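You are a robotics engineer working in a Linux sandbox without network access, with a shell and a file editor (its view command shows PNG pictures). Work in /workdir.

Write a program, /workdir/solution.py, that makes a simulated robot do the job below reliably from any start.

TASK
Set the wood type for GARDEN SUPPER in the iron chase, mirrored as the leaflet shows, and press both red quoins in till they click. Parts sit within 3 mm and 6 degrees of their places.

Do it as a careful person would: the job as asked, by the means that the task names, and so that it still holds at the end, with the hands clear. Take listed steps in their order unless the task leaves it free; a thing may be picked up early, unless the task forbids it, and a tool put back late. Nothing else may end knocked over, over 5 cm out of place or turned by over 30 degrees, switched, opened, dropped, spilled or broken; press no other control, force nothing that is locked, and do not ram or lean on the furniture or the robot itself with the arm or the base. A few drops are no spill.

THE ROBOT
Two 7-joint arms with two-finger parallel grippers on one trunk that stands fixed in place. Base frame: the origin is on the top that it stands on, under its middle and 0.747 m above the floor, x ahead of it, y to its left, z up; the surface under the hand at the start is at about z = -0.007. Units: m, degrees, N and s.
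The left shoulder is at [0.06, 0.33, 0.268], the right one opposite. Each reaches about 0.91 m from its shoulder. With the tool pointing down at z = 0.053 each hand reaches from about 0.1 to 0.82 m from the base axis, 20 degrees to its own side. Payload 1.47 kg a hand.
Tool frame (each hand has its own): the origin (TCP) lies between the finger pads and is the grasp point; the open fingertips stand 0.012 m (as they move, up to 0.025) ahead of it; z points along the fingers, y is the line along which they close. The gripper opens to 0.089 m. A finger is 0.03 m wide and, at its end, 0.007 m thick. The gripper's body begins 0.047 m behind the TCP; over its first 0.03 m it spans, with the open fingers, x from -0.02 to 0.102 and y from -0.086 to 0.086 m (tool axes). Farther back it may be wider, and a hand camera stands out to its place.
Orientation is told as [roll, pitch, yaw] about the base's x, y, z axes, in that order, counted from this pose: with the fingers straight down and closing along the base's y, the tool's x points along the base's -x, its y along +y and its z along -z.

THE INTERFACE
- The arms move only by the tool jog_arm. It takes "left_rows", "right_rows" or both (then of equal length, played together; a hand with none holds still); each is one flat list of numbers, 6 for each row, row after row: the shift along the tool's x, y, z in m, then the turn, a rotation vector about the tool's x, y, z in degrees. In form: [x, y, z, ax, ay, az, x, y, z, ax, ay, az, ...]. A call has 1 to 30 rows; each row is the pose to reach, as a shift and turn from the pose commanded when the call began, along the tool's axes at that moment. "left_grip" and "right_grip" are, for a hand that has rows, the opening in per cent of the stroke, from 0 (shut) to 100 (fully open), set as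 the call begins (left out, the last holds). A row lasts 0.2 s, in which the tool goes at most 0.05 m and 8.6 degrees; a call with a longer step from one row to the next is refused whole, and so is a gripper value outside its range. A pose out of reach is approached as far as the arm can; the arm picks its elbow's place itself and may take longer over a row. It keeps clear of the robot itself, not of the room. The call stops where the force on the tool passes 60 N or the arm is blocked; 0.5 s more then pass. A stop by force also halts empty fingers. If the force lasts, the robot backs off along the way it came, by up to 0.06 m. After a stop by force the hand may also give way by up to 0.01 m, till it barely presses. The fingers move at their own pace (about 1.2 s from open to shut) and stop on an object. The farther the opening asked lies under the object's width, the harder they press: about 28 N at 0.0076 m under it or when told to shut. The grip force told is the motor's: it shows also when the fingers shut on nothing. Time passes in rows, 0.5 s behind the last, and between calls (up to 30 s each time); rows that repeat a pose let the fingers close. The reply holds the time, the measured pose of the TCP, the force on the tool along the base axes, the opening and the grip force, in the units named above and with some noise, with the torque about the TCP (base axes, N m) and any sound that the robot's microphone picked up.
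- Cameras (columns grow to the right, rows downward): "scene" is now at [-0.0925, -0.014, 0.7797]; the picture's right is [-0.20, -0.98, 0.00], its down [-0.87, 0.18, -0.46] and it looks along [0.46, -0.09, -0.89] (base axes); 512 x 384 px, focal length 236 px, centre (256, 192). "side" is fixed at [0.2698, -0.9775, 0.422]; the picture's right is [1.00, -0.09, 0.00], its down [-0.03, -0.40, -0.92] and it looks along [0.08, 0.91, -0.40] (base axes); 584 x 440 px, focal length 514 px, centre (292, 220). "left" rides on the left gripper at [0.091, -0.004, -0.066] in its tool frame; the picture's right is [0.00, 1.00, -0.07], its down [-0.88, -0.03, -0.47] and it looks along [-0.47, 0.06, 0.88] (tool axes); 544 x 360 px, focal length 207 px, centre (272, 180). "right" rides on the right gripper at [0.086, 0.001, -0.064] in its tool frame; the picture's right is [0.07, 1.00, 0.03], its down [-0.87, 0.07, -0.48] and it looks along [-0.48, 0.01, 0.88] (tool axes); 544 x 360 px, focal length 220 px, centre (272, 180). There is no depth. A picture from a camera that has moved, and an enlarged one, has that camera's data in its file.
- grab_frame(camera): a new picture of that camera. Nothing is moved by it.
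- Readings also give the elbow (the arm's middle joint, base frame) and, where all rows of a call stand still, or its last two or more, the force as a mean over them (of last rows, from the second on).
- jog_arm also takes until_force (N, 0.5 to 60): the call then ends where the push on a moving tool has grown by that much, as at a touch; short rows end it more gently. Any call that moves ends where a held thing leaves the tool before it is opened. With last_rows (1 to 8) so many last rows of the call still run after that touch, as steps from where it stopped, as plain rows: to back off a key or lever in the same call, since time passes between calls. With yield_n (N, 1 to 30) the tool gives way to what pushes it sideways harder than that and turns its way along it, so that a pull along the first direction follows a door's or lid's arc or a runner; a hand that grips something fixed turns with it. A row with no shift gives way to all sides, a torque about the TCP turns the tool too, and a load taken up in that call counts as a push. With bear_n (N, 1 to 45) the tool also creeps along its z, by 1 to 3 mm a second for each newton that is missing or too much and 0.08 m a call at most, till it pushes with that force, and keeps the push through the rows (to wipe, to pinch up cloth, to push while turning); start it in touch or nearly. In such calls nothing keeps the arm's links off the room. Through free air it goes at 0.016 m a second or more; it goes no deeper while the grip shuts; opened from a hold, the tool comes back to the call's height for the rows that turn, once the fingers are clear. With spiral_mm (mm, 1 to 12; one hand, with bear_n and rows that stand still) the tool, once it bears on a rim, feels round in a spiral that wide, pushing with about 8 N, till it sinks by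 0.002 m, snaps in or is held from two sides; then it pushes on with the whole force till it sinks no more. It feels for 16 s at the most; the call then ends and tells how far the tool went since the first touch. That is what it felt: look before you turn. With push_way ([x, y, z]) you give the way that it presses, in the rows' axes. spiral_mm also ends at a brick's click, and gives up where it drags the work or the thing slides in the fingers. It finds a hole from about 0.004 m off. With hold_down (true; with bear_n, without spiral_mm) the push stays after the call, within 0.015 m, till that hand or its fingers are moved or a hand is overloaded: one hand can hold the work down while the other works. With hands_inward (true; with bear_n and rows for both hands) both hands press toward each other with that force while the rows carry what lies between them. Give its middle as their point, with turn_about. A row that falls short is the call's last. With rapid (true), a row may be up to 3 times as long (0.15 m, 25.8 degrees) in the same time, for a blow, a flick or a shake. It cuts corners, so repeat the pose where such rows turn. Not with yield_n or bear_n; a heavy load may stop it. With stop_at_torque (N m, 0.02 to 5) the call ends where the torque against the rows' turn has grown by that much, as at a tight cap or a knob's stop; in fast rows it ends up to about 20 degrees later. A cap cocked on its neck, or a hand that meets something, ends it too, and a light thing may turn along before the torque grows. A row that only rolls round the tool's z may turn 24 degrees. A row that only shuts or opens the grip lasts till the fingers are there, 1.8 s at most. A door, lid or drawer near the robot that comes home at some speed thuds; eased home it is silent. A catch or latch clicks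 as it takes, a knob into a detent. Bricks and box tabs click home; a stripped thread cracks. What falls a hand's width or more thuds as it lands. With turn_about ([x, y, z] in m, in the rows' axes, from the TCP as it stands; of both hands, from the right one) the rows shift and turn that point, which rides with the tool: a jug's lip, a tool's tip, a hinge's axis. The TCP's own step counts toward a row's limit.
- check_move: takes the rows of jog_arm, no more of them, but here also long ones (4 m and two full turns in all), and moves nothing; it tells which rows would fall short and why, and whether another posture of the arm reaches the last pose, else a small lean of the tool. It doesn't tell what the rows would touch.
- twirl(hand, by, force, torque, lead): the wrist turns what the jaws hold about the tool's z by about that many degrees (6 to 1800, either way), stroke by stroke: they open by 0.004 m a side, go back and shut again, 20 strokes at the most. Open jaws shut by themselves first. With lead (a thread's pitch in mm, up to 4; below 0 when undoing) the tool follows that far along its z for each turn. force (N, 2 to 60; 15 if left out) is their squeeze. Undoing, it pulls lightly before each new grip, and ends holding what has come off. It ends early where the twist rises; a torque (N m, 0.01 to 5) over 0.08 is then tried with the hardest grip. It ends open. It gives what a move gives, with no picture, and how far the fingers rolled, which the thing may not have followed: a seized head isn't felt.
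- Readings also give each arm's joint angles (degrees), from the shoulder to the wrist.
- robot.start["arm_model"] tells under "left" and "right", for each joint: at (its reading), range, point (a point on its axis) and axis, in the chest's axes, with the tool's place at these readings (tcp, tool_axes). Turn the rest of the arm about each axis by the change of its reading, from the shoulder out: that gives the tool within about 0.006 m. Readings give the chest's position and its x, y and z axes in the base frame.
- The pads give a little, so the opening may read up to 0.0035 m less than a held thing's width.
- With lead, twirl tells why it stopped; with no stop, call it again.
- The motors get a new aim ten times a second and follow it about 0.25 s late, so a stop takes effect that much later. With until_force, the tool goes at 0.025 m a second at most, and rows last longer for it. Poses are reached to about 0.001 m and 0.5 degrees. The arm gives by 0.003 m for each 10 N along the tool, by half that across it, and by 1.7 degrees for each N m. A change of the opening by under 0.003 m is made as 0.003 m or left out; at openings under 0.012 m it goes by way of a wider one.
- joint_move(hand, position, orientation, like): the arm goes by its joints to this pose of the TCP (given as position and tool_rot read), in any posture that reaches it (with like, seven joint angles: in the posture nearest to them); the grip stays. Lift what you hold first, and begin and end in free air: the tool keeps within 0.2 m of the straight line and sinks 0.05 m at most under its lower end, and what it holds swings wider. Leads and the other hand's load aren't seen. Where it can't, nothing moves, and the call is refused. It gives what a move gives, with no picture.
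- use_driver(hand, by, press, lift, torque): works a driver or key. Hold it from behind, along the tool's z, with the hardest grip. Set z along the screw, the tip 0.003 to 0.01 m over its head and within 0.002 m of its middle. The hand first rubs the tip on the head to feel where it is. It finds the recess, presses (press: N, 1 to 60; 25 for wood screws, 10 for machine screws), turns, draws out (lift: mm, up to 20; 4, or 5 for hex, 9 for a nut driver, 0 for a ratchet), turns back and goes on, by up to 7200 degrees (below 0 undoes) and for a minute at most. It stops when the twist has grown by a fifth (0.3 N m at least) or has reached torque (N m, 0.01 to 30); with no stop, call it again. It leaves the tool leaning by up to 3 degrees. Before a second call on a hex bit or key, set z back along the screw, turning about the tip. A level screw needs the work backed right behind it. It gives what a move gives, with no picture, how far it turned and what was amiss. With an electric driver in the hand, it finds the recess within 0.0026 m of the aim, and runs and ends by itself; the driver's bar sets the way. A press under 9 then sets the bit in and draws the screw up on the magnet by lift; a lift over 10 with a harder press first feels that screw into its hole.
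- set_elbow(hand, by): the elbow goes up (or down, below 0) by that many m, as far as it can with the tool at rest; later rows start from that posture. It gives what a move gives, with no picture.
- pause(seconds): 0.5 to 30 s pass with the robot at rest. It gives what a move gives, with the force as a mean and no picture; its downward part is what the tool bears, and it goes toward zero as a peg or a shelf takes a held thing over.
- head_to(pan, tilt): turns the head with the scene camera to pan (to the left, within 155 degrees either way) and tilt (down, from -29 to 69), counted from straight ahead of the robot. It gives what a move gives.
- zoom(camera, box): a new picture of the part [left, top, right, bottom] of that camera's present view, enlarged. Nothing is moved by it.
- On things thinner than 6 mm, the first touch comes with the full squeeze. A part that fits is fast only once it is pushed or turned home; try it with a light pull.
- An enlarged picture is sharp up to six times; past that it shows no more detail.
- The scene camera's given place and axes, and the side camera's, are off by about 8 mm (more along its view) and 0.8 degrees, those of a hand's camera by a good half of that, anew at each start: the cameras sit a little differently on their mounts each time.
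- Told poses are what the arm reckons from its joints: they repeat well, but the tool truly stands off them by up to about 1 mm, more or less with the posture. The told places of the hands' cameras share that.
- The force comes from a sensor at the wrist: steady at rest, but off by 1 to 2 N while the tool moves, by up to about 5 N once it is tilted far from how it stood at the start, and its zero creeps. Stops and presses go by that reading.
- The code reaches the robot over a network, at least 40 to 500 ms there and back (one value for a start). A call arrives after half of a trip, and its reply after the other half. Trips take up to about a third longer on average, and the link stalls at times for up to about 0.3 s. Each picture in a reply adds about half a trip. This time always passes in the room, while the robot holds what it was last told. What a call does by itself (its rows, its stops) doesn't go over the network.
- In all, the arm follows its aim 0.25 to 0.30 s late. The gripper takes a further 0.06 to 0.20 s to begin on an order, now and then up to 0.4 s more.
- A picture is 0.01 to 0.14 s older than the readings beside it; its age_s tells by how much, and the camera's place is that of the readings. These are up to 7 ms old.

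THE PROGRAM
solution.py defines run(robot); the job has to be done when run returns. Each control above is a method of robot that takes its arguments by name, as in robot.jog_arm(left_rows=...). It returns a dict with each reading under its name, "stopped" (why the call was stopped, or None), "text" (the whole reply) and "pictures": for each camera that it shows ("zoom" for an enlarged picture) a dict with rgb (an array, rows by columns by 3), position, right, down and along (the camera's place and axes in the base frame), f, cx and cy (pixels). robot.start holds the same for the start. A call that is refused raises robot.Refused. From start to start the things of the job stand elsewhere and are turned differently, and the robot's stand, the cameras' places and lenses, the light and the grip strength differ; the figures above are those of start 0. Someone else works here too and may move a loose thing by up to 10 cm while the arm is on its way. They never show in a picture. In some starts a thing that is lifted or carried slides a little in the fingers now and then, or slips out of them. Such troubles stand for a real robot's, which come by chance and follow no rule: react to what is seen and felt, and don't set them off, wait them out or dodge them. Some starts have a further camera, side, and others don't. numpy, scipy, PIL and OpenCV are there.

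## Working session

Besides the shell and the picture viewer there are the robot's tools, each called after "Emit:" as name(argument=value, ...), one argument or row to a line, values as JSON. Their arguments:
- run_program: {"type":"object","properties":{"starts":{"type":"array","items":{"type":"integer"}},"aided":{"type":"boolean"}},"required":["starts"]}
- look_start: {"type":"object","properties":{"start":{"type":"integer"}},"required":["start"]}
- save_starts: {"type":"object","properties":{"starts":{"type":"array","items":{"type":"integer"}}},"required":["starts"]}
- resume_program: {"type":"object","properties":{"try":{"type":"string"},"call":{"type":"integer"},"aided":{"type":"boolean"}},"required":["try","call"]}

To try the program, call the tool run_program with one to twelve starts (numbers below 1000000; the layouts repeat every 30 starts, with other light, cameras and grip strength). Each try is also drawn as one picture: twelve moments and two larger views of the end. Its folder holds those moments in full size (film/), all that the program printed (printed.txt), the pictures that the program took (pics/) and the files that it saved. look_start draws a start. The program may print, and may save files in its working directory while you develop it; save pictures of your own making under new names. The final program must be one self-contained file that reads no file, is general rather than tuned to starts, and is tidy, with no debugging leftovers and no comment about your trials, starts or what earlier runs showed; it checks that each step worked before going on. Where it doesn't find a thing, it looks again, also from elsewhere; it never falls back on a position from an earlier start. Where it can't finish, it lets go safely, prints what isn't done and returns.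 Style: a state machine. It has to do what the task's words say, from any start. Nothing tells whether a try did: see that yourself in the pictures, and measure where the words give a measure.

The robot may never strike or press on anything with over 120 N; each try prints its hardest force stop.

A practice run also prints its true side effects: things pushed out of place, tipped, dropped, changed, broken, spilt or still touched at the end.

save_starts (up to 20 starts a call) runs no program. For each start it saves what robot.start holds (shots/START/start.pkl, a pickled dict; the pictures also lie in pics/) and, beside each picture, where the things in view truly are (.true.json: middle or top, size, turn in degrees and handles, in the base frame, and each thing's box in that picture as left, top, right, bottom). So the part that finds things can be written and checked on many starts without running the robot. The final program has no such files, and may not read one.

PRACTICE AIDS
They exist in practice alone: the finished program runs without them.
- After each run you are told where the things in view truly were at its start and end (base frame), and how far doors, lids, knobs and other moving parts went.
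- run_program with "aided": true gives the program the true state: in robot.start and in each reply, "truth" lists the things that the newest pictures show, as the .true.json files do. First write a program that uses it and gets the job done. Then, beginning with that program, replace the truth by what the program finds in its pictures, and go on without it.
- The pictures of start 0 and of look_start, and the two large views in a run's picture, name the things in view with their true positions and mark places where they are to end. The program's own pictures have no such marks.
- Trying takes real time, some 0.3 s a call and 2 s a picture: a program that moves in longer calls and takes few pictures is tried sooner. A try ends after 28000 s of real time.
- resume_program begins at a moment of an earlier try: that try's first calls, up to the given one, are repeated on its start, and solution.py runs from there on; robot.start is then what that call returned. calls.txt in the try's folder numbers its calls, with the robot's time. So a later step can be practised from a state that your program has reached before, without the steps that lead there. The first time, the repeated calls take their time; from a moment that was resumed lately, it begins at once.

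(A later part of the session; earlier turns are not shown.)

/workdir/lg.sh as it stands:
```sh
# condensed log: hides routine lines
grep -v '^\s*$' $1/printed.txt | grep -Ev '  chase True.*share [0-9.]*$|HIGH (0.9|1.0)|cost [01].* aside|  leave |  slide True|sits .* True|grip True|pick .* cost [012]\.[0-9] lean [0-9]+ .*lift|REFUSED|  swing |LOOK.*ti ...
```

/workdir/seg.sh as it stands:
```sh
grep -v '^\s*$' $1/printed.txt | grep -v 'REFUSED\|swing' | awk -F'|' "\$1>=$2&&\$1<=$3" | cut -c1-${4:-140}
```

Emit:
run_program(
  starts=[113,114,115,116,117,118,119,120,121,122,123,124],
  aided=false,
)

```text
start 113: the program ran to its end; ended at 1355 s after 709 calls; force stops 0; side effects: none; picture: runs/036_start113/film.png
truly, at the start (base frame, m): iron chase middle [0.327, -0.055, 0.001], turned -91.0 degrees; letter g block middle [0.436, 0.187, 0.009], turned 91.0 degrees; letter a block middle [0.416, 0.255, 0.009], turned -17.0 degrees; letter r block middle [0.404, 0.341, 0.009], turned -36.0 degrees; letter d block middle [0.475, 0.04, 0.003], turned 13.0 degrees; letter e block middle [0.141, -0.087, 0.003], turned 180.0 degrees; letter n block middle [0.264, -0.171, 0.003], turned -123.0 degrees; spacing strip middle [0.368, -0.331, 0.003], turned 89.0 degrees; leaf block middle [0.408, 0.066, 0.003], turned -101.0 degrees; daisy block middle [0.42, -0.174, 0.003], turned -9.0 degrees; leaf block middle [0.557, 0.29, 0.009], turned 79.0 degrees; spacing strip middle [0.476, -0.281, 0.003], turned 34.0 degrees; letter s block middle [0.539, 0.217, 0.009], turned 165.0 degrees; letter u block middle [0.527, -0.032, 0.003], turned 30.0 degrees; letter p block middle [0.478, -0.148, 0.003], turned -105.0 degrees; letter p block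 middle [0.282, 0.083, 0.003], turned 160.0 degrees
truly, at the end (base frame, m): iron chase middle [0.328, -0.055, 0.001], turned -91.0 degrees; letter g block middle [0.384, -0.114, 0.012], turned -91.0 degrees; letter a block middle [0.384, -0.089, 0.012], turned -91.0 degrees; letter r block middle [0.385, -0.064, 0.012], turned -91.0 degrees; letter d block middle [0.385, -0.041, 0.012], turned -91.0 degrees; letter e block middle [0.385, -0.018, 0.012], turned -91.0 degrees; letter n block middle [0.385, 0.004, 0.012], turned -91.0 degrees; spacing strip middle [0.328, -0.055, 0.006], turned -91.0 degrees; leaf block middle [0.345, -0.011, 0.012], turned 89.0 degrees; daisy block middle [0.345, -0.054, 0.012], turned -91.0 degrees; leaf block middle [0.345, -0.098, 0.012], turned 89.0 degrees; spacing strip middle [0.283, -0.054, 0.006], turned -91.0 degrees; letter s block middle [0.305, -0.115, 0.012], turned -91.0 degrees; letter u block middle [0.305, -0.089, 0.012], turned -91.0 degrees; letter p block middle [0.305, -0.063, 0.012], turned -91.0 degrees; letter p block middle [0.305, -0.039, 0.012], turned -91.0 degrees

start 114: the program ran to its end; ended at 1448 s after 814 calls; force stops 0; side effects: none; picture: runs/036_start114/film.png
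truly, at the start (base frame, m): iron chase middle [0.261, 0.006, 0.001], turned -90.0 degrees; letter g block middle [0.209, 0.402, 0.009], turned 90.0 degrees; letter a block middle [0.354, 0.263, 0.009], turned -73.0 degrees; letter r block middle [0.474, 0.222, 0.009], turned -44.0 degrees; letter d block middle [0.19, -0.33, 0.009], turned 68.0 degrees; letter e block middle [0.337, -0.359, 0.009], turned -78.0 degrees; letter n block middle [0.246, 0.14, 0.004], turned -22.0 degrees; spacing strip middle [0.32, -0.242, 0.003], turned 82.0 degrees; leaf block middle [0.329, 0.162, 0.009], turned 101.0 degrees; daisy block middle [0.419, -0.015, 0.004], turned 74.0 degrees; leaf block middle [0.449, 0.07, 0.004], turned 71.0 degrees; spacing strip middle [0.409, -0.301, 0.003], turned -79.0 degrees; letter s block middle [0.368, 0.346, 0.009], turned 118.0 degrees; letter u block middle [0.102, -0.022, 0.004], turned -162.0 degrees; letter p block middle [0.496, 0.295, 0.009], turned 174.0 degrees; letter p block middle [0.034, 0.172, 0.004], turned -121.0 degrees
truly, at the end (base frame, m): iron chase middle [0.262, 0.007, 0.001], turned -90.0 degrees; letter g block middle [0.32, -0.052, 0.013], turned -90.0 degrees; letter a block middle [0.32, -0.027, 0.013], turned -90.0 degrees; letter r block middle [0.239, 0.068, 0.013], turned -90.0 degrees; letter d block middle [0.32, 0.022, 0.013], turned -90.0 degrees; letter e block middle [0.32, 0.044, 0.013], turned -90.0 degrees; letter n block middle [0.32, 0.067, 0.013], turned -90.0 degrees; spacing strip middle [0.297, 0.007, 0.007], turned -90.0 degrees; leaf block middle [0.279, 0.051, 0.013], turned 90.0 degrees; daisy block middle [0.279, 0.008, 0.013], turned -90.0 degrees; leaf block middle [0.28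, -0.037, 0.013], turned 90.0 degrees; spacing strip middle [0.216, 0.006, 0.007], turned 90.0 degrees; letter s block middle [0.239, -0.055, 0.013], turned -90.0 degrees; letter u block middle [0.239, -0.029, 0.013], turned -90.0 degrees; letter p block middle [0.239, 0.023, 0.013], turned -90.0 degrees; letter p block middle [0.239, -0.003, 0.013], turned -90.0 degrees

start 115: the program ran to its end; ended at 1710 s after 790 calls; force stops 0; side effects: none; picture: runs/036_start115/film.png
truly, at the start (base frame, m): iron chase middle [0.295, -0.136, 0.003], turned -97.0 degrees; letter g block middle [0.477, -0.043, 0.012], turned -38.0 degrees; letter a block middle [0.445, -0.251, 0.005], turned -168.0 degrees; letter r block middle [0.238, 0.056, 0.012], turned 180.0 degrees; letter d block middle [0.518, -0.003, 0.012], turned 27.0 degrees; letter e block middle [0.502, -0.242, 0.005], turned -125.0 degrees; letter n block middle [0.085, -0.16, 0.005], turned 172.0 degrees; spacing strip middle [0.351, -0.417, 0.006], turned 82.0 degrees; leaf block middle [0.176, -0.543, 0.012], turned 125.0 degrees; daisy block middle [0.409, 0.071, 0.012], turned 113.0 degrees; leaf block middle [0.42, 0.151, 0.012], turned 98.0 degrees; spacing strip middle [0.342, -0.273, 0.0], turned 173.0 degrees; letter s block middle [0.417, -0.468, 0.012], turned 50.0 degrees; letter u block middle [0.287, -0.388, 0.012], turned -15.0 degrees; letter p block middle [0.537, 0.15, 0.012], turned 175.0 degrees; letter p block middle [0.244, 0.155, 0.012], turned -142.0 degrees
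truly, at the end (base frame, m): iron chase middle [0.296, -0.136, 0.003], turned -97.0 degrees; letter g block middle [0.344, -0.198, 0.014], turned -97.0 degrees; letter a block middle [0.346, -0.174, 0.014], turned -97.0 degrees; letter r block middle [0.349, -0.151, 0.014], turned -97.0 degrees; letter d block middle [0.352, -0.128, 0.014], turned -97.0 degrees; letter e block middle [0.279, -0.096, 0.014], turned -97.0 degrees; letter n block middle [0.357, -0.085, 0.014], turned -97.0 degrees; spacing strip middle [0.296, -0.135, 0.009], turned -97.0 degrees; leaf block middle [0.307, -0.179, 0.014], turned 83.0 degrees; daisy block middle [0.312, -0.137, 0.014], turned 83.0 degrees; leaf block middle [0.317, -0.095, 0.014], turned -97.0 degrees; spacing strip middle [0.329, -0.14, 0.009], turned -97.0 degrees; letter s block middle [0.267, -0.191, 0.014], turned -97.0 degrees; letter u block middle [0.27, -0.166, 0.014], turned -97.0 degrees; letter p block middle [0.273, -0.141, 0.014], turned -97.0 degrees; letter p block middle [0.276, -0.118, 0.014], turned -97.0 degrees

start 116: the program ran to its end; ended at 1293 s after 678 calls; force stops 0; side effects: none; picture: runs/036_start116/film.png
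truly, at the start (base frame, m): iron chase middle [0.322, 0.029, 0.003], turned -87.0 degrees; letter g block middle [0.261, 0.395, 0.012], turned 168.0 degrees; letter a block middle [0.355, 0.381, 0.012], turned -86.0 degrees; letter r block middle [0.292, -0.179, 0.012], turned 179.0 degrees; letter d block middle [0.445, 0.395, 0.012], turned 18.0 degrees; letter e block middle [0.388, -0.346, 0.012], turned 22.0 degrees; letter n block middle [0.357, 0.266, 0.012], turned -91.0 degrees; spacing strip middle [0.358, -0.214, 0.006], turned 63.0 degrees; leaf block middle [0.247, 0.269, 0.012], turned -2.0 degrees; daisy block middle [0.186, -0.049, 0.005], turned -171.0 degrees; leaf block middle [0.467, 0.096, 0.005], turned -103.0 degrees; spacing strip middle [0.435, -0.216, 0.006], turned 85.0 degrees; letter s block middle [0.404, 0.213, 0.012], turned 119.0 degrees; letter u block middle [0.478, -0.015, 0.005], turned 137.0 degrees; letter p block middle [0.503, -0.065, 0.005], turned -79.0 degrees; letter p block middle [0.165, 0.112, 0.005], turned 83.0 degrees
truly, at the end (base frame, m): iron chase middle [0.322, 0.029, 0.003], turned -87.0 degrees; letter g block middle [0.384, -0.026, 0.015], turned -87.0 degrees; letter a block middle [0.382, -0.001, 0.015], turned -87.0 degrees; letter r block middle [0.297, 0.09, 0.015], turned -87.0 degrees; letter d block middle [0.38, 0.048, 0.015], turned -87.0 degrees; letter e block middle [0.378, 0.07, 0.015], turned -87.0 degrees; letter n block middle [0.377, 0.093, 0.015], turned -87.0 degrees; spacing strip middle [0.358, 0.032, 0.009], turned -87.0 degrees; leaf block middle [0.338, 0.075, 0.015], turned -87.0 degrees; daisy block middle [0.34, 0.031, 0.015], turned 93.0 degrees; leaf block middle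 [0.343, -0.013, 0.015], turned -87.0 degrees; spacing strip middle [0.277, 0.028, 0.009], turned -87.0 degrees; letter s block middle [0.303, -0.033, 0.015], turned -87.0 degrees; letter u block middle [0.302, -0.007, 0.015], turned -87.0 degrees; letter p block middle [0.3, 0.019, 0.015], turned -87.0 degrees; letter p block middle [0.299, 0.045, 0.015], turned -87.0 degrees

start 117: the program ran to its end; ended at 1650 s after 810 calls; force stops 0; side effects: none; picture: runs/036_start117/film.png
truly, at the start (base frame, m): iron chase middle [0.274, -0.101, 0.006], turned -98.0 degrees; letter g block middle [0.356, 0.206, 0.014], turned 94.0 degrees; letter a block middle [0.237, -0.229, 0.008], turned 38.0 degrees; letter r block middle [0.423, 0.104, 0.014], turned -33.0 degrees; letter d block middle [0.496, 0.186, 0.014], turned 13.0 degrees; letter e block middle [0.352, -0.482, 0.014], turned -64.0 degrees; letter n block middle [0.099, 0.254, 0.008], turned 134.0 degrees; spacing strip middle [0.313, -0.348, 0.009], turned 87.0 degrees; leaf block middle [0.417, -0.005, 0.008], turned 103.0 degrees; daisy block middle [0.149, -0.19, 0.008], turned 77.0 degrees; leaf block middle [0.281, -0.476, 0.014], turned 46.0 degrees; spacing strip middle [0.44, -0.151, 0.003], turned 113.0 degrees; letter s block middle [0.297, 0.197, 0.014], turned 143.0 degrees; letter u block middle [0.262, 0.111, 0.014], turned 90.0 degrees; letter p block middle [0.171, -0.271, 0.014], turned -92.0 degrees; letter p block middle [0.125, 0.007, 0.008], turned -128.0 degrees
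truly, at the end (base frame, m): iron chase middle [0.274, -0.101, 0.006], turned -98.0 degrees; letter g block middle [0.318, -0.162, 0.017], turned -98.0 degrees; letter a block middle [0.322, -0.139, 0.017], turned -98.0 degrees; letter r block middle [0.325, -0.116, 0.017], turned -98.0 degrees; letter d block middle [0.328, -0.095, 0.017], turned -98.0 degrees; letter e block middle [0.259, -0.062, 0.017], turned -98.0 degrees; letter n block middle [0.334, -0.054, 0.017], turned -98.0 degrees; spacing strip middle [0.274, -0.1, 0.011], turned -98.0 degrees; leaf block middle [0.296, -0.063, 0.017], turned 82.0 degrees; daisy block middle [0.29, -0.102, 0.017], turned 82.0 degrees; leaf block middle [0.284, -0.141, 0.017], turned -98.0 degrees; spacing strip middle [0.306, -0.105, 0.011], turned -98.0 degrees; letter s block middle [0.246, -0.153, 0.017], turned -98.0 degrees; letter u block middle [0.249, -0.129, 0.017], turned -98.0 degrees; letter p block middle [0.256, -0.083, 0.017], turned -98.0 degrees; letter p block middle [0.252, -0.106, 0.017], turned -98.0 degrees

start 118: the program ran to its end; ended at 1388 s after 779 calls; force stops 0; side effects: none; picture: runs/036_start118/film.png
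truly, at the start (base frame, m): iron chase middle [0.321, -0.006, 0.005], turned -91.0 degrees; letter g block middle [0.381, 0.297, 0.014], turned 130.0 degrees; letter a block middle [0.195, -0.147, 0.008], turned -21.0 degrees; letter r block middle [0.149, 0.093, 0.008], turned -97.0 degrees; letter d block middle [0.084, 0.222, 0.008], turned -108.0 degrees; letter e block middle [0.255, -0.397, 0.014], turned -113.0 degrees; letter n block middle [0.458, -0.049, 0.008], turned -53.0 degrees; spacing strip middle [0.381, -0.265, 0.008], turned -173.0 degrees; leaf block middle [0.465, -0.116, 0.008], turned 70.0 degrees; daisy block middle [0.289, 0.131, 0.008], turned 96.0 degrees; leaf block middle [0.495, 0.074, 0.008], turned 139.0 degrees; spacing strip middle [0.309, -0.432, 0.006], turned -158.0 degrees; letter s block middle [0.246, 0.308, 0.014], turned 26.0 degrees; letter u block middle [0.146, 0.03, 0.008], turned -119.0 degrees; letter p block middle [0.528, -0.105, 0.008], turned -178.0 degrees; letter p block middle [0.361, 0.246, 0.014], turned 115.0 degrees
truly, at the end (base frame, m): iron chase middle [0.321, -0.006, 0.005], turned -91.0 degrees; letter g block middle [0.378, -0.066, 0.017], turned -91.0 degrees; letter a block middle [0.378, -0.04, 0.017], turned -91.0 degrees; letter r block middle [0.379, -0.016, 0.017], turned -91.0 degrees; letter d block middle [0.379, 0.008, 0.017], turned -91.0 degrees; letter e block middle [0.299, 0.034, 0.017], turned -91.0 degrees; letter n block middle [0.38, 0.054, 0.017], turned -91.0 degrees; spacing strip middle [0.276, -0.004, 0.011], turned 89.0 degrees; leaf block middle [0.34, 0.039, 0.017], turned -91.0 degrees; daisy block middle [0.339, -0.005, 0.017], turned 89.0 degrees; leaf block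 middle [0.338, -0.049, 0.017], turned 89.0 degrees; spacing strip middle [0.321, -0.005, 0.011], turned 89.0 degrees; letter s block middle [0.297, -0.067, 0.017], turned -91.0 degrees; letter u block middle [0.298, -0.04, 0.017], turned -91.0 degrees; letter p block middle [0.299, 0.011, 0.017], turned -91.0 degrees; letter p block middle [0.298, -0.014, 0.017], turned -91.0 degrees

start 119: the program ran to its end; ended at 1494 s after 742 calls; force stops 0; side effects: none; picture: runs/036_start119/film.png
truly, at the start (base frame, m): iron chase middle [0.328, -0.159, 0.002], turned -73.0 degrees; letter g block middle [0.489, 0.042, 0.011], turned -121.0 degrees; letter a block middle [0.217, -0.484, 0.008], turned 23.0 degrees; letter r block middle [0.161, 0.139, 0.011], turned 10.0 degrees; letter d block middle [0.359, 0.096, 0.011], turned -113.0 degrees; letter e block middle [0.417, -0.596, 0.004], turned -22.0 degrees; letter n block middle [0.336, 0.132, 0.011], turned 139.0 degrees; spacing strip middle [0.393, -0.394, 0.005], turned 66.0 degrees; leaf block middle [0.245, -0.416, 0.011], turned -100.0 degrees; daisy block middle [0.186, -0.272, 0.004], turned -14.0 degrees; leaf block middle [0.156, -0.016, 0.009], turned 7.0 degrees; spacing strip middle [0.45, -0.049, 0.003], turned -128.0 degrees; letter s block middle [0.158, 0.189, 0.011], turned -126.0 degrees; letter u block middle [0.486, -0.244, 0.004], turned 30.0 degrees; letter p block middle [0.448, -0.48, 0.011], turned -92.0 degrees; letter p block middle [0.218, 0.073, 0.011], turned 104.0 degrees
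truly, at the end (base frame, m): iron chase middle [0.328, -0.159, 0.002], turned -73.0 degrees; letter g block middle [0.393, -0.194, 0.013], turned -73.0 degrees; letter a block middle [0.387, -0.172, 0.013], turned -73.0 degrees; letter r block middle [0.38, -0.151, 0.013], turned -73.0 degrees; letter d block middle [0.373, -0.13, 0.013], turned -73.0 degrees; letter e block middle [0.298, -0.131, 0.013], turned -73.0 degrees; letter n block middle [0.361, -0.091, 0.013], turned -73.0 degrees; spacing strip middle [0.328, -0.159, 0.007], turned -73.0 degrees; leaf block middle [0.355, -0.191, 0.013], turned -73.0 degrees; daisy block middle [0.343, -0.153, 0.013], turned 107.0 degrees; leaf block middle [0.331, -0.115, 0.013], turned 107.0 degrees; spacing strip middle [0.358, -0.148, 0.007], turned 107.0 degrees; letter s block middle [0.325, -0.217, 0.013], turned -73.0 degrees; letter u block middle [0.318, -0.195, 0.013], turned -73.0 degrees; letter p block middle [0.311, -0.173, 0.013], turned -73.0 degrees; letter p block middle [0.304, -0.151, 0.013], turned -73.0 degrees

start 120: the program ran to its end; ended at 1477 s after 758 calls; force stops 0; side effects: none; picture: runs/036_start120/film.png
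truly, at the start (base frame, m): iron chase middle [0.337, -0.085, 0.003], turned -89.0 degrees; letter g block middle [0.144, -0.077, 0.005], turned -43.0 degrees; letter a block middle [0.493, -0.171, 0.005], turned 142.0 degrees; letter r block middle [0.255, 0.049, 0.005], turned -20.0 degrees; letter d block middle [0.414, -0.443, 0.011], turned -99.0 degrees; letter e block middle [0.394, 0.234, 0.011], turned 82.0 degrees; letter n block middle [0.193, -0.163, 0.005], turned -107.0 degrees; spacing strip middle [0.354, -0.338, 0.005], turned 129.0 degrees; leaf block middle [0.493, -0.039, 0.005], turned 1.0 degrees; daisy block middle [0.167, -0.215, 0.005], turned 157.0 degrees; leaf block middle [0.331, 0.324, 0.011], turned -38.0 degrees; spacing strip middle [0.314, -0.389, 0.005], turned 142.0 degrees; letter s block middle [0.474, 0.081, 0.011], turned -146.0 degrees; letter u block middle [0.11, 0.08, 0.005], turned -3.0 degrees; letter p block middle [0.527, -0.383, 0.008], turned -85.0 degrees; letter p block middle [0.394, 0.177, 0.011], turned 101.0 degrees
truly, at the end (base frame, m): iron chase middle [0.337, -0.085, 0.003], turned -89.0 degrees; letter g block middle [0.396, -0.144, 0.015], turned -89.0 degrees; letter a block middle [0.396, -0.118, 0.015], turned -89.0 degrees; letter r block middle [0.396, -0.093, 0.015], turned -89.0 degrees; letter d block middle [0.395, -0.069, 0.015], turned -89.0 degrees; letter e block middle [0.395, -0.046, 0.015], turned -89.0 degrees; letter n block middle [0.395, -0.023, 0.015], turned -89.0 degrees; spacing strip middle [0.291, -0.084, 0.009], turned -89.0 degrees; leaf block middle [0.355, -0.129, 0.015], turned -89.0 degrees; daisy block middle [0.355, -0.083, 0.015], turned 91.0 degrees; leaf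 block middle [0.354, -0.039, 0.015], turned 91.0 degrees; spacing strip middle [0.337, -0.084, 0.009], turned 91.0 degrees; letter s block middle [0.315, -0.147, 0.015], turned -89.0 degrees; letter u block middle [0.314, -0.12, 0.015], turned -89.0 degrees; letter p block middle [0.314, -0.094, 0.015], turned -89.0 degrees; letter p block middle [0.314, -0.068, 0.015], turned -89.0 degrees

start 121: the program ran to its end; ended at 1084 s after 663 calls; force stops 0; side effects: none; picture: runs/036_start121/film.png
truly, at the start (base frame, m): iron chase middle [0.348, -0.013, 0.003], turned -84.0 degrees; letter g block middle [0.492, 0.105, 0.005], turned -162.0 degrees; letter a block middle [0.4, 0.225, 0.011], turned -30.0 degrees; letter r block middle [0.191, 0.233, 0.008], turned 62.0 degrees; letter d block middle [0.492, 0.05, 0.005], turned -68.0 degrees; letter e block middle [0.396, -0.154, 0.011], turned 104.0 degrees; letter n block middle [0.204, -0.081, 0.005], turned 131.0 degrees; spacing strip middle [0.384, -0.253, 0.005], turned 41.0 degrees; leaf block middle [0.363, 0.119, 0.005], turned 97.0 degrees; daisy block middle [0.455, -0.286, 0.011], turned -155.0 degrees; leaf block middle [0.263, 0.183, 0.011], turned -54.0 degrees; spacing strip middle [0.473, -0.089, 0.003], turned -95.0 degrees; letter s block middle [0.374, 0.327, 0.011], turned 116.0 degrees; letter u block middle [0.498, 0.233, 0.011], turned -160.0 degrees; letter p block middle [0.256, -0.296, 0.011], turned 176.0 degrees; letter p block middle [0.486, 0.368, 0.011], turned -49.0 degrees
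truly, at the end (base frame, m): iron chase middle [0.349, -0.013, 0.003], turned -84.0 degrees; letter g block middle [0.415, -0.067, 0.015], turned -84.0 degrees; letter a block middle [0.412, -0.041, 0.015], turned -84.0 degrees; letter r block middle [0.41, -0.016, 0.015], turned -84.0 degrees; letter d block middle [0.407, 0.009, 0.015], turned -84.0 degrees; letter e block middle [0.404, 0.032, 0.015], turned -84.0 degrees; letter n block middle [0.402, 0.056, 0.015], turned -84.0 degrees; spacing strip middle [0.349, -0.012, 0.009], turned -84.0 degrees; leaf block middle [0.372, -0.055, 0.015], turned 96.0 degrees; daisy block middle [0.367, -0.01, 0.015], turned -84.0 degrees; leaf block middle [0.362, 0.035, 0.015], turned -84.0 degrees; spacing strip middle [0.385, -0.009, 0.009], turned -84.0 degrees; letter s block middle [0.333, -0.078, 0.015], turned -84.0 degrees; letter u block middle [0.33, -0.052, 0.015], turned -84.0 degrees; letter p block middle [0.324, 0.001, 0.015], turned -84.0 degrees; letter p block middle [0.327, -0.025, 0.015], turned -84.0 degrees

start 122: the program ran to its end; ended at 1535 s after 856 calls; force stops 0; side effects: none; picture: runs/036_start122/film.png
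truly, at the start (base frame, m): iron chase middle [0.372, -0.066, 0.009], turned -85.0 degrees; letter g block middle [0.515, -0.069, 0.011], turned 27.0 degrees; letter a block middle [0.234, -0.126, 0.011], turned 31.0 degrees; letter r block middle [0.333, 0.305, 0.018], turned -83.0 degrees; letter d block middle [0.211, 0.088, 0.011], turned -117.0 degrees; letter e block middle [0.319, -0.482, 0.015], turned 143.0 degrees; letter n block middle [0.428, 0.246, 0.018], turned -42.0 degrees; spacing strip middle [0.367, -0.303, 0.012], turned 84.0 degrees; leaf block middle [0.46, -0.317, 0.018], turned 80.0 degrees; daisy block middle [0.092, -0.255, 0.011], turned -14.0 degrees; leaf block middle [0.132, 0.082, 0.011], turned 59.0 degrees; spacing strip middle [0.143, -0.157, 0.005], turned 66.0 degrees; letter s block middle [0.318, 0.204, 0.018], turned -79.0 degrees; letter u block middle [0.105, 0.241, 0.011], turned -165.0 degrees; letter p block middle [0.523, -0.302, 0.014], turned 175.0 degrees; letter p block middle [0.444, 0.174, 0.018], turned 56.0 degrees
truly, at the end (base frame, m): iron chase middle [0.372, -0.066, 0.009], turned -85.0 degrees; letter g block middle [0.435, -0.12, 0.021], turned -85.0 degrees; letter a block middle [0.433, -0.094, 0.021], turned -85.0 degrees; letter r block middle [0.344, -0.006, 0.021], turned -85.0 degrees; letter d block middle [0.429, -0.045, 0.021], turned -85.0 degrees; letter e block middle [0.346, -0.028, 0.021], turned -85.0 degrees; letter n block middle [0.425, 0.0, 0.021], turned -85.0 degrees; spacing strip middle [0.372, -0.066, 0.015], turned -85.0 degrees; leaf block middle [0.393, -0.108, 0.021], turned 95.0 degrees; daisy block middle [0.39, -0.063, 0.021], turned 95.0 degrees; leaf block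 middle [0.386, -0.019, 0.021], turned 95.0 degrees; spacing strip middle [0.407, -0.062, 0.015], turned -85.0 degrees; letter s block middle [0.354, -0.13, 0.021], turned -85.0 degrees; letter u block middle [0.352, -0.103, 0.021], turned -85.0 degrees; letter p block middle [0.348, -0.051, 0.021], turned -85.0 degrees; letter p block middle [0.35, -0.077, 0.021], turned -85.0 degrees

start 123: the program ran to its end; ended at 1550 s after 894 calls; force stops 0; side effects: none; picture: runs/036_start123/film.png
truly, at the start (base frame, m): iron chase middle [0.297, 0.003, 0.007], turned -87.0 degrees; letter g block middle [0.361, 0.391, 0.015], turned -176.0 degrees; letter a block middle [0.233, 0.279, 0.015], turned 119.0 degrees; letter r block middle [0.428, 0.292, 0.015], turned 53.0 degrees; letter d block middle [0.365, 0.319, 0.015], turned 175.0 degrees; letter e block middle [0.179, -0.075, 0.009], turned -99.0 degrees; letter n block middle [0.168, 0.055, 0.009], turned -164.0 degrees; spacing strip middle [0.355, -0.234, 0.01], turned -126.0 degrees; leaf block middle [0.484, -0.196, 0.015], turned 103.0 degrees; daisy block middle [0.469, 0.023, 0.009], turned 97.0 degrees; leaf block middle [0.326, 0.122, 0.009], turned 165.0 degrees; spacing strip middle [0.237, -0.152, 0.01], turned -43.0 degrees; letter s block middle [0.362, 0.256, 0.015], turned -132.0 degrees; letter u block middle [0.115, 0.053, 0.009], turned -161.0 degrees; letter p block middle [0.216, -0.219, 0.015], turned 91.0 degrees; letter p block middle [0.433, 0.106, 0.009], turned 76.0 degrees
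truly, at the end (base frame, m): iron chase middle [0.297, 0.004, 0.007], turned -87.0 degrees; letter g block middle [0.354, -0.048, 0.017], turned -86.0 degrees; letter a block middle [0.352, -0.024, 0.017], turned -87.0 degrees; letter r block middle [0.351, -0.002, 0.017], turned -87.0 degrees; letter d block middle [0.349, 0.021, 0.017], turned -87.0 degrees; letter e block middle [0.274, 0.038, 0.017], turned -87.0 degrees; letter n block middle [0.347, 0.062, 0.017], turned -87.0 degrees; spacing strip middle [0.329, 0.006, 0.012], turned 93.0 degrees; leaf block middle [0.316, -0.036, 0.017], turned 93.0 degrees; daisy block middle [0.313, 0.005, 0.017], turned -87.0 degrees; leaf block middle [0.311, 0.046, 0.017], turned -87.0 degrees; spacing strip middle [0.297, 0.004, 0.012], turned 93.0 degrees; letter s block middle [0.28, -0.054, 0.017], turned -86.0 degrees; letter u block middle [0.278, -0.03, 0.017], turned -87.0 degrees; letter p block middle [0.275, 0.017, 0.017], turned -87.0 degrees; letter p block middle [0.277, -0.006, 0.017], turned -87.0 degrees

start 124: the program ran to its end; ended at 1343 s after 782 calls; force stops 0; side effects: none; picture: runs/036_start124/film.png
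truly, at the start (base frame, m): iron chase middle [0.31, -0.004, 0.0], turned -88.0 degrees; letter g block middle [0.306, 0.237, 0.007], turned -59.0 degrees; letter a block middle [0.135, -0.064, 0.002], turned -12.0 degrees; letter r block middle [0.175, 0.344, 0.007], turned 59.0 degrees; letter d block middle [0.337, 0.118, 0.002], turned 96.0 degrees; letter e block middle [0.245, -0.304, 0.007], turned 128.0 degrees; letter n block middle [0.224, 0.147, 0.002], turned 144.0 degrees; spacing strip middle [0.297, -0.245, 0.002], turned -55.0 degrees; leaf block middle [0.292, 0.437, 0.007], turned -83.0 degrees; daisy block middle [0.475, -0.024, 0.002], turned -168.0 degrees; leaf block middle [0.392, 0.407, 0.007], turned 61.0 degrees; spacing strip middle [0.386, -0.331, 0.002], turned -94.0 degrees; letter s block middle [0.357, 0.257, 0.007], turned 139.0 degrees; letter u block middle [0.068, 0.202, 0.002], turned -107.0 degrees; letter p block middle [0.343, 0.349, 0.007], turned -91.0 degrees; letter p block middle [0.197, 0.402, 0.007], turned -11.0 degrees
truly, at the end (base frame, m): iron chase middle [0.311, -0.004, 0.0], turned -88.0 degrees; letter g block middle [0.369, -0.059, 0.011], turned -88.0 degrees; letter a block middle [0.368, -0.035, 0.011], turned -88.0 degrees; letter r block middle [0.287, 0.054, 0.011], turned -88.0 degrees; letter d block middle [0.366, 0.012, 0.011], turned -88.0 degrees; letter e block middle [0.366, 0.034, 0.011], turned -88.0 degrees; letter n block middle [0.365, 0.056, 0.011], turned -88.0 degrees; spacing strip middle [0.345, -0.003, 0.005], turned 92.0 degrees; leaf block middle [0.326, 0.04, 0.011], turned 92.0 degrees; daisy block middle [0.328, -0.003, 0.011], turned -88.0 degrees; leaf block middle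 [0.329, -0.045, 0.011], turned -88.0 degrees; spacing strip middle [0.311, -0.004, 0.005], turned 92.0 degrees; letter s block middle [0.291, -0.064, 0.011], turned -88.0 degrees; letter u block middle [0.29, -0.039, 0.011], turned -88.0 degrees; letter p block middle [0.288, 0.011, 0.011], turned -88.0 degrees; letter p block middle [0.289, -0.014, 0.011], turned -88.0 degrees
```

```bash
cd /workdir; for d in runs/036*; do echo $d snaps $(grep -c 'heard: snap' $d/printed.txt); sh lg.sh $d 105 | grep -v '^real' | cut -c1-105 | sed 's/Done: the type.*/Done/'; done
```

```text
runs/036_start113 snaps 2
523|991 LOOK strip 6.1 -> None
578|1104   pick right cost 0.7 lean 0 open 7.0 w 88.8/51.2 -> inspect
582|1109 LOOK quoin 7.1 -> None
588|1121 LOOK quoin 7.1 -> quoin 0.96 [ 187 -375    5] yaw144 tilt8
698|1336   chase True [327.6 -54.4   0.3] -90.46 share 0.69 HIGH 0.89
Done
runs/036_start114 snaps 2
196|360   NOGO right [ 310.  -399.7  398.1] [ 75.9  63.7   1.1  38.1  -0.9  78.  -73.4] [-15.6 -39.8   0.
198|370   NOGO left [246.1 401.6  73.2] [ -0.8 -23.1   0.7 150.    0.2  53.1  -9.9] [-13.5 -10.9   0.  15
198|370   pick left cost 1.4 lean 30 open 7.0 w 88.8/24.7 -> plan
Done
runs/036_start115 snaps 2
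33|60   NOGO right [ 217.2 -179.2  145. ] [ 34.4 -25.5  -0.6 162.8  -0.2  42.7 -49.1] None
704|1556   STOP jog_arm stopped in row 2 (right hand): the held thing left the tool
710|1570   STOP jog_arm stopped in row 3 (right hand): the held thing left the tool
Done
runs/036_start116 snaps 2
171|348   pick left cost 3.4 lean 0 open 2.5 w 30.9/31.0 -> lift
586|1138   pick left cost 1.5 lean 0 open 7.0 w 88.7/52.0 -> inspect
593|1155 LOOK quoin 7.1 -> None
Done
runs/036_start117 snaps 2
71|161   pick left cost 2.2 lean 30 open 7.0 w 88.7/28.2 -> inspect
76|174 LOOK N 1.1 -> None
87|204   tumbled [ 98.9 254.6] None
710|1489 LOOK quoin 7.1 -> quoin 0.97 [ 211 -507   12] yaw92 tilt13
Done
runs/036_start118 snaps 2
126|251   pick left cost 2.0 lean 45 open 7.0 w 88.4/24.3 -> plan
131|263   NOGO left [ 72.4 186.6  70.2] [  0.2 -23.   -0.2 149.9  -0.2  53.2  -7.8] [ 94.5 -22.2   0.  16
131|263   pick left cost 2.0 lean 30 open 7.0 w 88.4/31.0 -> plan
134|267   pick left cost 2.4 lean 30 open 7.0 w 88.4/24.3 -> plan
140|279   pick right cost 2.5 lean 30 open 7.0 w 88.8/24.3 -> plan
147|296   pick right cost 2.5 lean 45 open 7.0 w 24.1/24.3 -> aside 1
372|687 LOOK strip 4.1 -> strip 0.95 [ 310 -433    5] yaw22 tilt6
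492|912   STOP jog_arm stopped in row 4 (left hand): the held thing left the tool
614|1120 LOOK strip 6.1 -> None
618|1125 LOOK strip 6.1 -> None
624|1138 LOOK strip 6.1 -> None
Done
runs/036_start119 snaps 2
149|326   STOP joint_move stopped (left hand): the arm was blocked (forearm on something outside)
150|328   NOGO left [205.3 284.4 175.3] [-16.2 -39.9   0.2 123.    0.2  96.8 -16. ] [ 49.1 -49.5   0.  16
159|347 LOOK A 1.5 -> A 0.94 [ 217 -485    7] yaw24 tilt22
210|442 LOOK strip 2.1 -> strip 0.99 [451 -49   3] yaw52 tilt4
248|518 LOOK leaf 3.1 -> leaf 0.92 [156 -16   7] yaw-173 tilt10
644|1318 LOOK quoin 7.2 -> None
696|1432   STOP jog_arm stopped in row 2 (right hand): the held thing left the tool
Done
runs/036_start120 snaps 2
351|708   pick right cost 0.7 lean 0 open 7.0 w 88.9/14.6 -> inspect
356|715 LOOK strip 4.1 -> None
465|930 LOOK P 5.4 -> P 0.88 [ 527 -384    7] yaw-85 tilt13
625|1238 LOOK quoin 7.1 -> quoin 0.86 [ 383 -207    3] yaw179 tilt90
652|1289 LOOK quoin 7.1 -> quoin 0.95 [ 440 -265    8] yaw-180 tilt90
Done
runs/036_start121 snaps 2
122|212 LOOK R 1.4 -> R 0.81 [191 233   7] yaw63 tilt11
212|372 LOOK strip 2.1 -> strip 1.00 [472 -89   2] yaw85 tilt3
537|906 LOOK strip 6.1 -> strip 0.95 [ 522 -137    5] yaw98 tilt5
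581|978 LOOK quoin 7.1 -> quoin 0.87 [ 380 -409    8] yaw96 tilt12
637|1060   chase True [349.4 -13.    2.1] -83.66 share 0.71 HIGH 0.85
Done
runs/036_start122 snaps 2
146|251 LOOK A 1.5 -> None
258|441   STOP joint_move stopped (left hand): the held thing left the tool
258|441   NOGO left [381.4 -23.6  83.9] [ 66.4 -15.7   3.4 157.4   1.7  38.4 -17.6] [ 47.8  13.7   0.  12
270|473   tumbled [170.5  30.5] leaf 0.96 [144  37  10] yaw84 tilt90 UNFACED
280|493 LOOK leaf 3.1 -> None
290|529   tumbled [ 432.9 -153.6] None
324|610   tumbled [143.5  37.2] leaf 0.89 [143  37  10] yaw84 tilt90 UNFACED
324|610 LOOK leaf 3.1 -> leaf 0.89 [143  37  10] yaw84 tilt90 UNFACED
349|670   tumbled [179.7  35.4] leaf 0.75 [180  35  10] yaw150 tilt90
349|670 LOOK leaf 3.1 -> leaf 0.75 [180  35  10] yaw150 tilt90
355|692   pick left cost 2.1 lean 30 open 7.0 w 57.1/57.4 -> aside 1
401|774   pick right cost 2.2 lean 30 open 7.0 w 31.3/31.3 -> aside 1
529|991 LOOK E 5.2 -> E 0.92 [ 319 -481   14] yaw143 tilt13
551|1025 LOOK P 5.3 -> None
571|1075   tumbled [ 522.  -301.2] None
Done
runs/036_start123 snaps 2
559|975 LOOK strip 6.1 -> None
563|983 LOOK strip 6.1 -> None
567|993 LOOK strip 6.1 -> None
582|1038 LOOK strip 6.1 -> None
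611|1122 LOOK strip 6.1 -> None
617|1132 LOOK strip 6.1 -> None
622|1146 LOOK strip 6.1 -> None
713|1347   STOP jog_arm stopped in row 4 (left hand): the held thing left the tool
713|1347   NOGO left [445.9 343.5  62.8] [ -49.8   16.7   48.8  131.1  -15.5   54.3 -169.6] [ -51.1   16.
721|1357 LOOK quoin 7.2 -> quoin 1.00 [428 343  13] yaw90 tilt90
730|1368 LOOK quoin 7.2 -> quoin 0.96 [428 342  13] yaw90 tilt90
738|1388   pick right cost 2.5 lean 30 open 7.0 w 47.6/47.9 -> aside 1
748|1391   UNFOLD [ 70.5  60.5   0.9  46.5 -31.8  65.9 -97.7] [ 70.5  60.5   0.9  46.5 -31.8  65.9 -97.7]
757|1392   UNFOLD [ 70.5  60.5   0.8  46.5 -31.8  65.9 -97.7] [ 70.5  60.5   0.8  46.5 -31.8  65.9 -97.7]
757|1392   NOGO right [ 410.9 -157.3   60.2] [ 70.5  60.5   0.8  46.5 -31.8  65.9 -97.7] [ 38.5  45.1   0
   ... +1
766|1395   UNFOLD [ 70.5  60.6   0.8  46.5 -31.8  65.9 -97.7] [ 70.5  60.6   0.8  46.5 -31.8  65.9 -97.7]
775|1396   UNFOLD [ 70.5  60.5   0.8  46.5 -31.8  65.9 -97.7] [ 70.5  60.5   0.8  46.5 -31.8  65.9 -97.7]
775|1396   NOGO right [ 370.9 -175.2   60.2] [ 70.5  60.5   0.8  46.5 -31.8  65.9 -97.7] [  -2.2   21.9  
784|1398   UNFOLD [ 70.5  60.5   0.8  46.5 -31.8  65.9 -97.7] [ 70.5  60.5   0.8  46.5 -31.8  65.9 -97.7]
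793|1399   UNFOLD [ 70.5  60.5   0.8  46.5 -31.8  65.9 -97.7] [ 70.5  60.5   0.8  46.5 -31.8  65.9 -97.7]
795|1405   STOP joint_move stopped (right hand): the held thing left the tool
795|1405   HEARD heard: thud
795|1405   NOGO right [ 430.9 -217.3   60.2] [ 31.2 -20.1   0.1 153.   -0.1  47.3 -67.1] [ 32.3  41.9   0
803|1419 LOOK quoin 7.2 -> quoin 0.96 [ 326 -114    7] yaw9 tilt90
812|1445   chase True [297.2   3.4   6.5] -86.51 share 0.81 HIGH 0.87
816|1453 LOOK quoin 7.2 -> quoin 0.90 [ 325 -114    7] yaw9 tilt90
Done
runs/036_start124 snaps 2
113|204   pick left cost 0.9 lean 0 open 7.0 w 88.8/30.0 -> inspect
117|207 LOOK D 1.3 -> None
135|262   tumbled [336.6 118. ] None
553|984   pick left cost 2.3 lean 45 open 7.0 w 25.9/26.0 -> aside 1
653|1139 LOOK strip 6.1 -> strip 0.98 [ 393 -119    1] yaw51 tilt5
720|1265 LOOK quoin 7.2 -> quoin 0.94 [ 238 -413    6] yaw103 tilt14
Done
```

```bash
cd /workdir; sh seg.sh runs/036_start119 135 156 190; sed -n '140,152p' runs/036_start119/calls.txt | cut -c1-260; echo; sh seg.sh runs/036_start123 730 750 260; sed -n '738,750p' runs/036_start123/calls.txt | cut -c1-200; sh seg.sh runs/036_start114 190 198 260
```

```text
135|298   pick right cost 2.5 lean 0 open 2.5 w 28.0/27.9 -> lift
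139|304   grip True score 0.84 1 [ 0.3 -0.1 -1.2] [-0.1  0.2  0. ] tip 9.6 at 8 0
140|304   chase True [ 327.8 -159.2    2.2] -72.44 share 0.93
142|311   slide True [-1.6 -2.   1.1] [1.3 0.3 0.2]
143|312   leave [-1.6 -2.   1.1] [0.9 0.2 0.2]
147|318   sits R True 0.91 [-1.3 -2.2  0. ] [0. 0. 0.]
149|326   STOP joint_move stopped (left hand): the arm was blocked (forearm on something outside); the commanded pose is now the measured one
150|328   NOGO left [205.3 284.4 175.3] [-16.2 -39.9   0.2 123.    0.2  96.8 -16. ] [ 49.1 -49.5   0.  165.2 -19.1  88.  143.8]
150|328   around [199.9 330.1] []
153|334   around [ 199.9 -329.9] []
155|340   around [ 159.9 -479.9] ['A 0.88 [ 217 -486    2] ']
140 304.7 s zoom
141 308.4 s jog_arm
142 311.1 s jog_arm
143 312.2 s jog_arm
144 314.0 s jog_arm
145 316.3 s jog_arm
146 318.3 s jog_arm
147 318.6 s zoom
148 321.4 s joint_move
149 325.5 s joint_move
150 328.5 s joint_move
151 330.0 s joint_move
152 333.6 s joint_move

730|1368 LOOK quoin (row 7, place 2) -> quoin 0.96 [428 342  13] yaw90 tilt90
738|1388   pick right cost 2.5 lean 30 open 7.0 w 47.6/47.9 -> aside 1
739|1389   PUT_ASIDE
740|1391   SHORT jog_arm right hand out of reach, approached as far as the arm can: row 2 (row 2: the arm would meet the other arm; short by 0.017 m and 0.0 degrees)
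741|1391   SHORT check_move right hand would fall short: row 1 (row 1: the arm would meet the other arm; short by 0.091 m and 10.0 degrees; no clear posture reaches the last pose from here; it does 
742|1391   SHORT check_move right hand would fall short: row 1 (row 1: the arm would meet the other arm; short by 0.143 m and 14.0 degrees; no clear posture reaches the last pose from here; it does 
743|1391   SHORT check_move right hand would fall short: row 1 (row 1: the arm would meet the other arm; short by 0.041 m and 6.0 degrees; no clear posture reaches the last pose from here; it does w
744|1391   SHORT check_move right hand would fall short: row 1 (row 1: the arm would meet the other arm; short by 0.196 m and 19.0 degrees; no clear posture reaches the last pose from here; it does 
745|1391   SHORT check_move right hand would fall short: row 1 (row 1: the arm would meet the other arm; short by 0.045 m and 5.0 degrees; no clear posture reaches the last pose from here; it does w
746|1391   SHORT check_move right hand would fall short: row 1 (row 1: the arm would meet the other arm; short by 0.098 m and 8.0 degrees; no clear posture reaches the last pose from here; it does w
747|1391   SHORT check_move right hand would fall short: row 1 (row 1: the arm would meet the other arm; short by 0.023 m and 1.0 degrees; no clear posture reaches the last pose from here; it does w
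748|1391   SHORT check_move right hand would fall short: row 1 (row 1: the arm would meet the other arm; short by 0.149 m and 13.0 degrees; no clear posture reaches the last pose from here; it does 
748|1391   UNFOLD [ 70.5  60.5   0.9  46.5 -31.8  65.9 -97.7] [ 70.5  60.5   0.9  46.5 -31.8  65.9 -97.7]
749|1392   SHORT jog_arm right hand out of reach, approached as far as the arm can: row 1 (row 1: the arm would meet the other arm; short by 0.016 m and 0.0 degrees)
750|1392   SHORT check_move right hand would fall short: row 1 (row 1: the arm would meet the other arm; short by 0.091 m and 10.0 degrees; no clear posture reaches the last pose from here; it does 
738 1387.6 s jog_arm
739 1388.8 s jog_arm
740 1390.7 s jog_arm
741 1390.8 s check_move
742 1390.8 s check_move
743 1390.9 s check_move
744 1391.0 s check_move
745 1391.0 s check_move
746 1391.1 s check_move
747 1391.2 s check_move
748 1391.3 s check_move
749 1392.2 s jog_arm
750 1392.2 s check_move
196|360 LOOK G (row 1, place 6) -> G 0.89 [209 402   9] yaw89 tilt0
196|360   NOGO right [ 310.  -399.7  398.1] [ 75.9  63.7   1.1  38.1  -0.9  78.  -73.4] [-15.6 -39.8   0.  122.9  -0.   96.9 -15.6]
198|370   NOGO left [246.1 401.6  73.2] [ -0.8 -23.1   0.7 150.    0.2  53.1  -9.9] [-13.5 -10.9   0.  157.   -8.   63.3  -8.9]
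198|370   pick left cost 1.4 lean 30 open 7.0 w 88.8/24.7 -> plan
```

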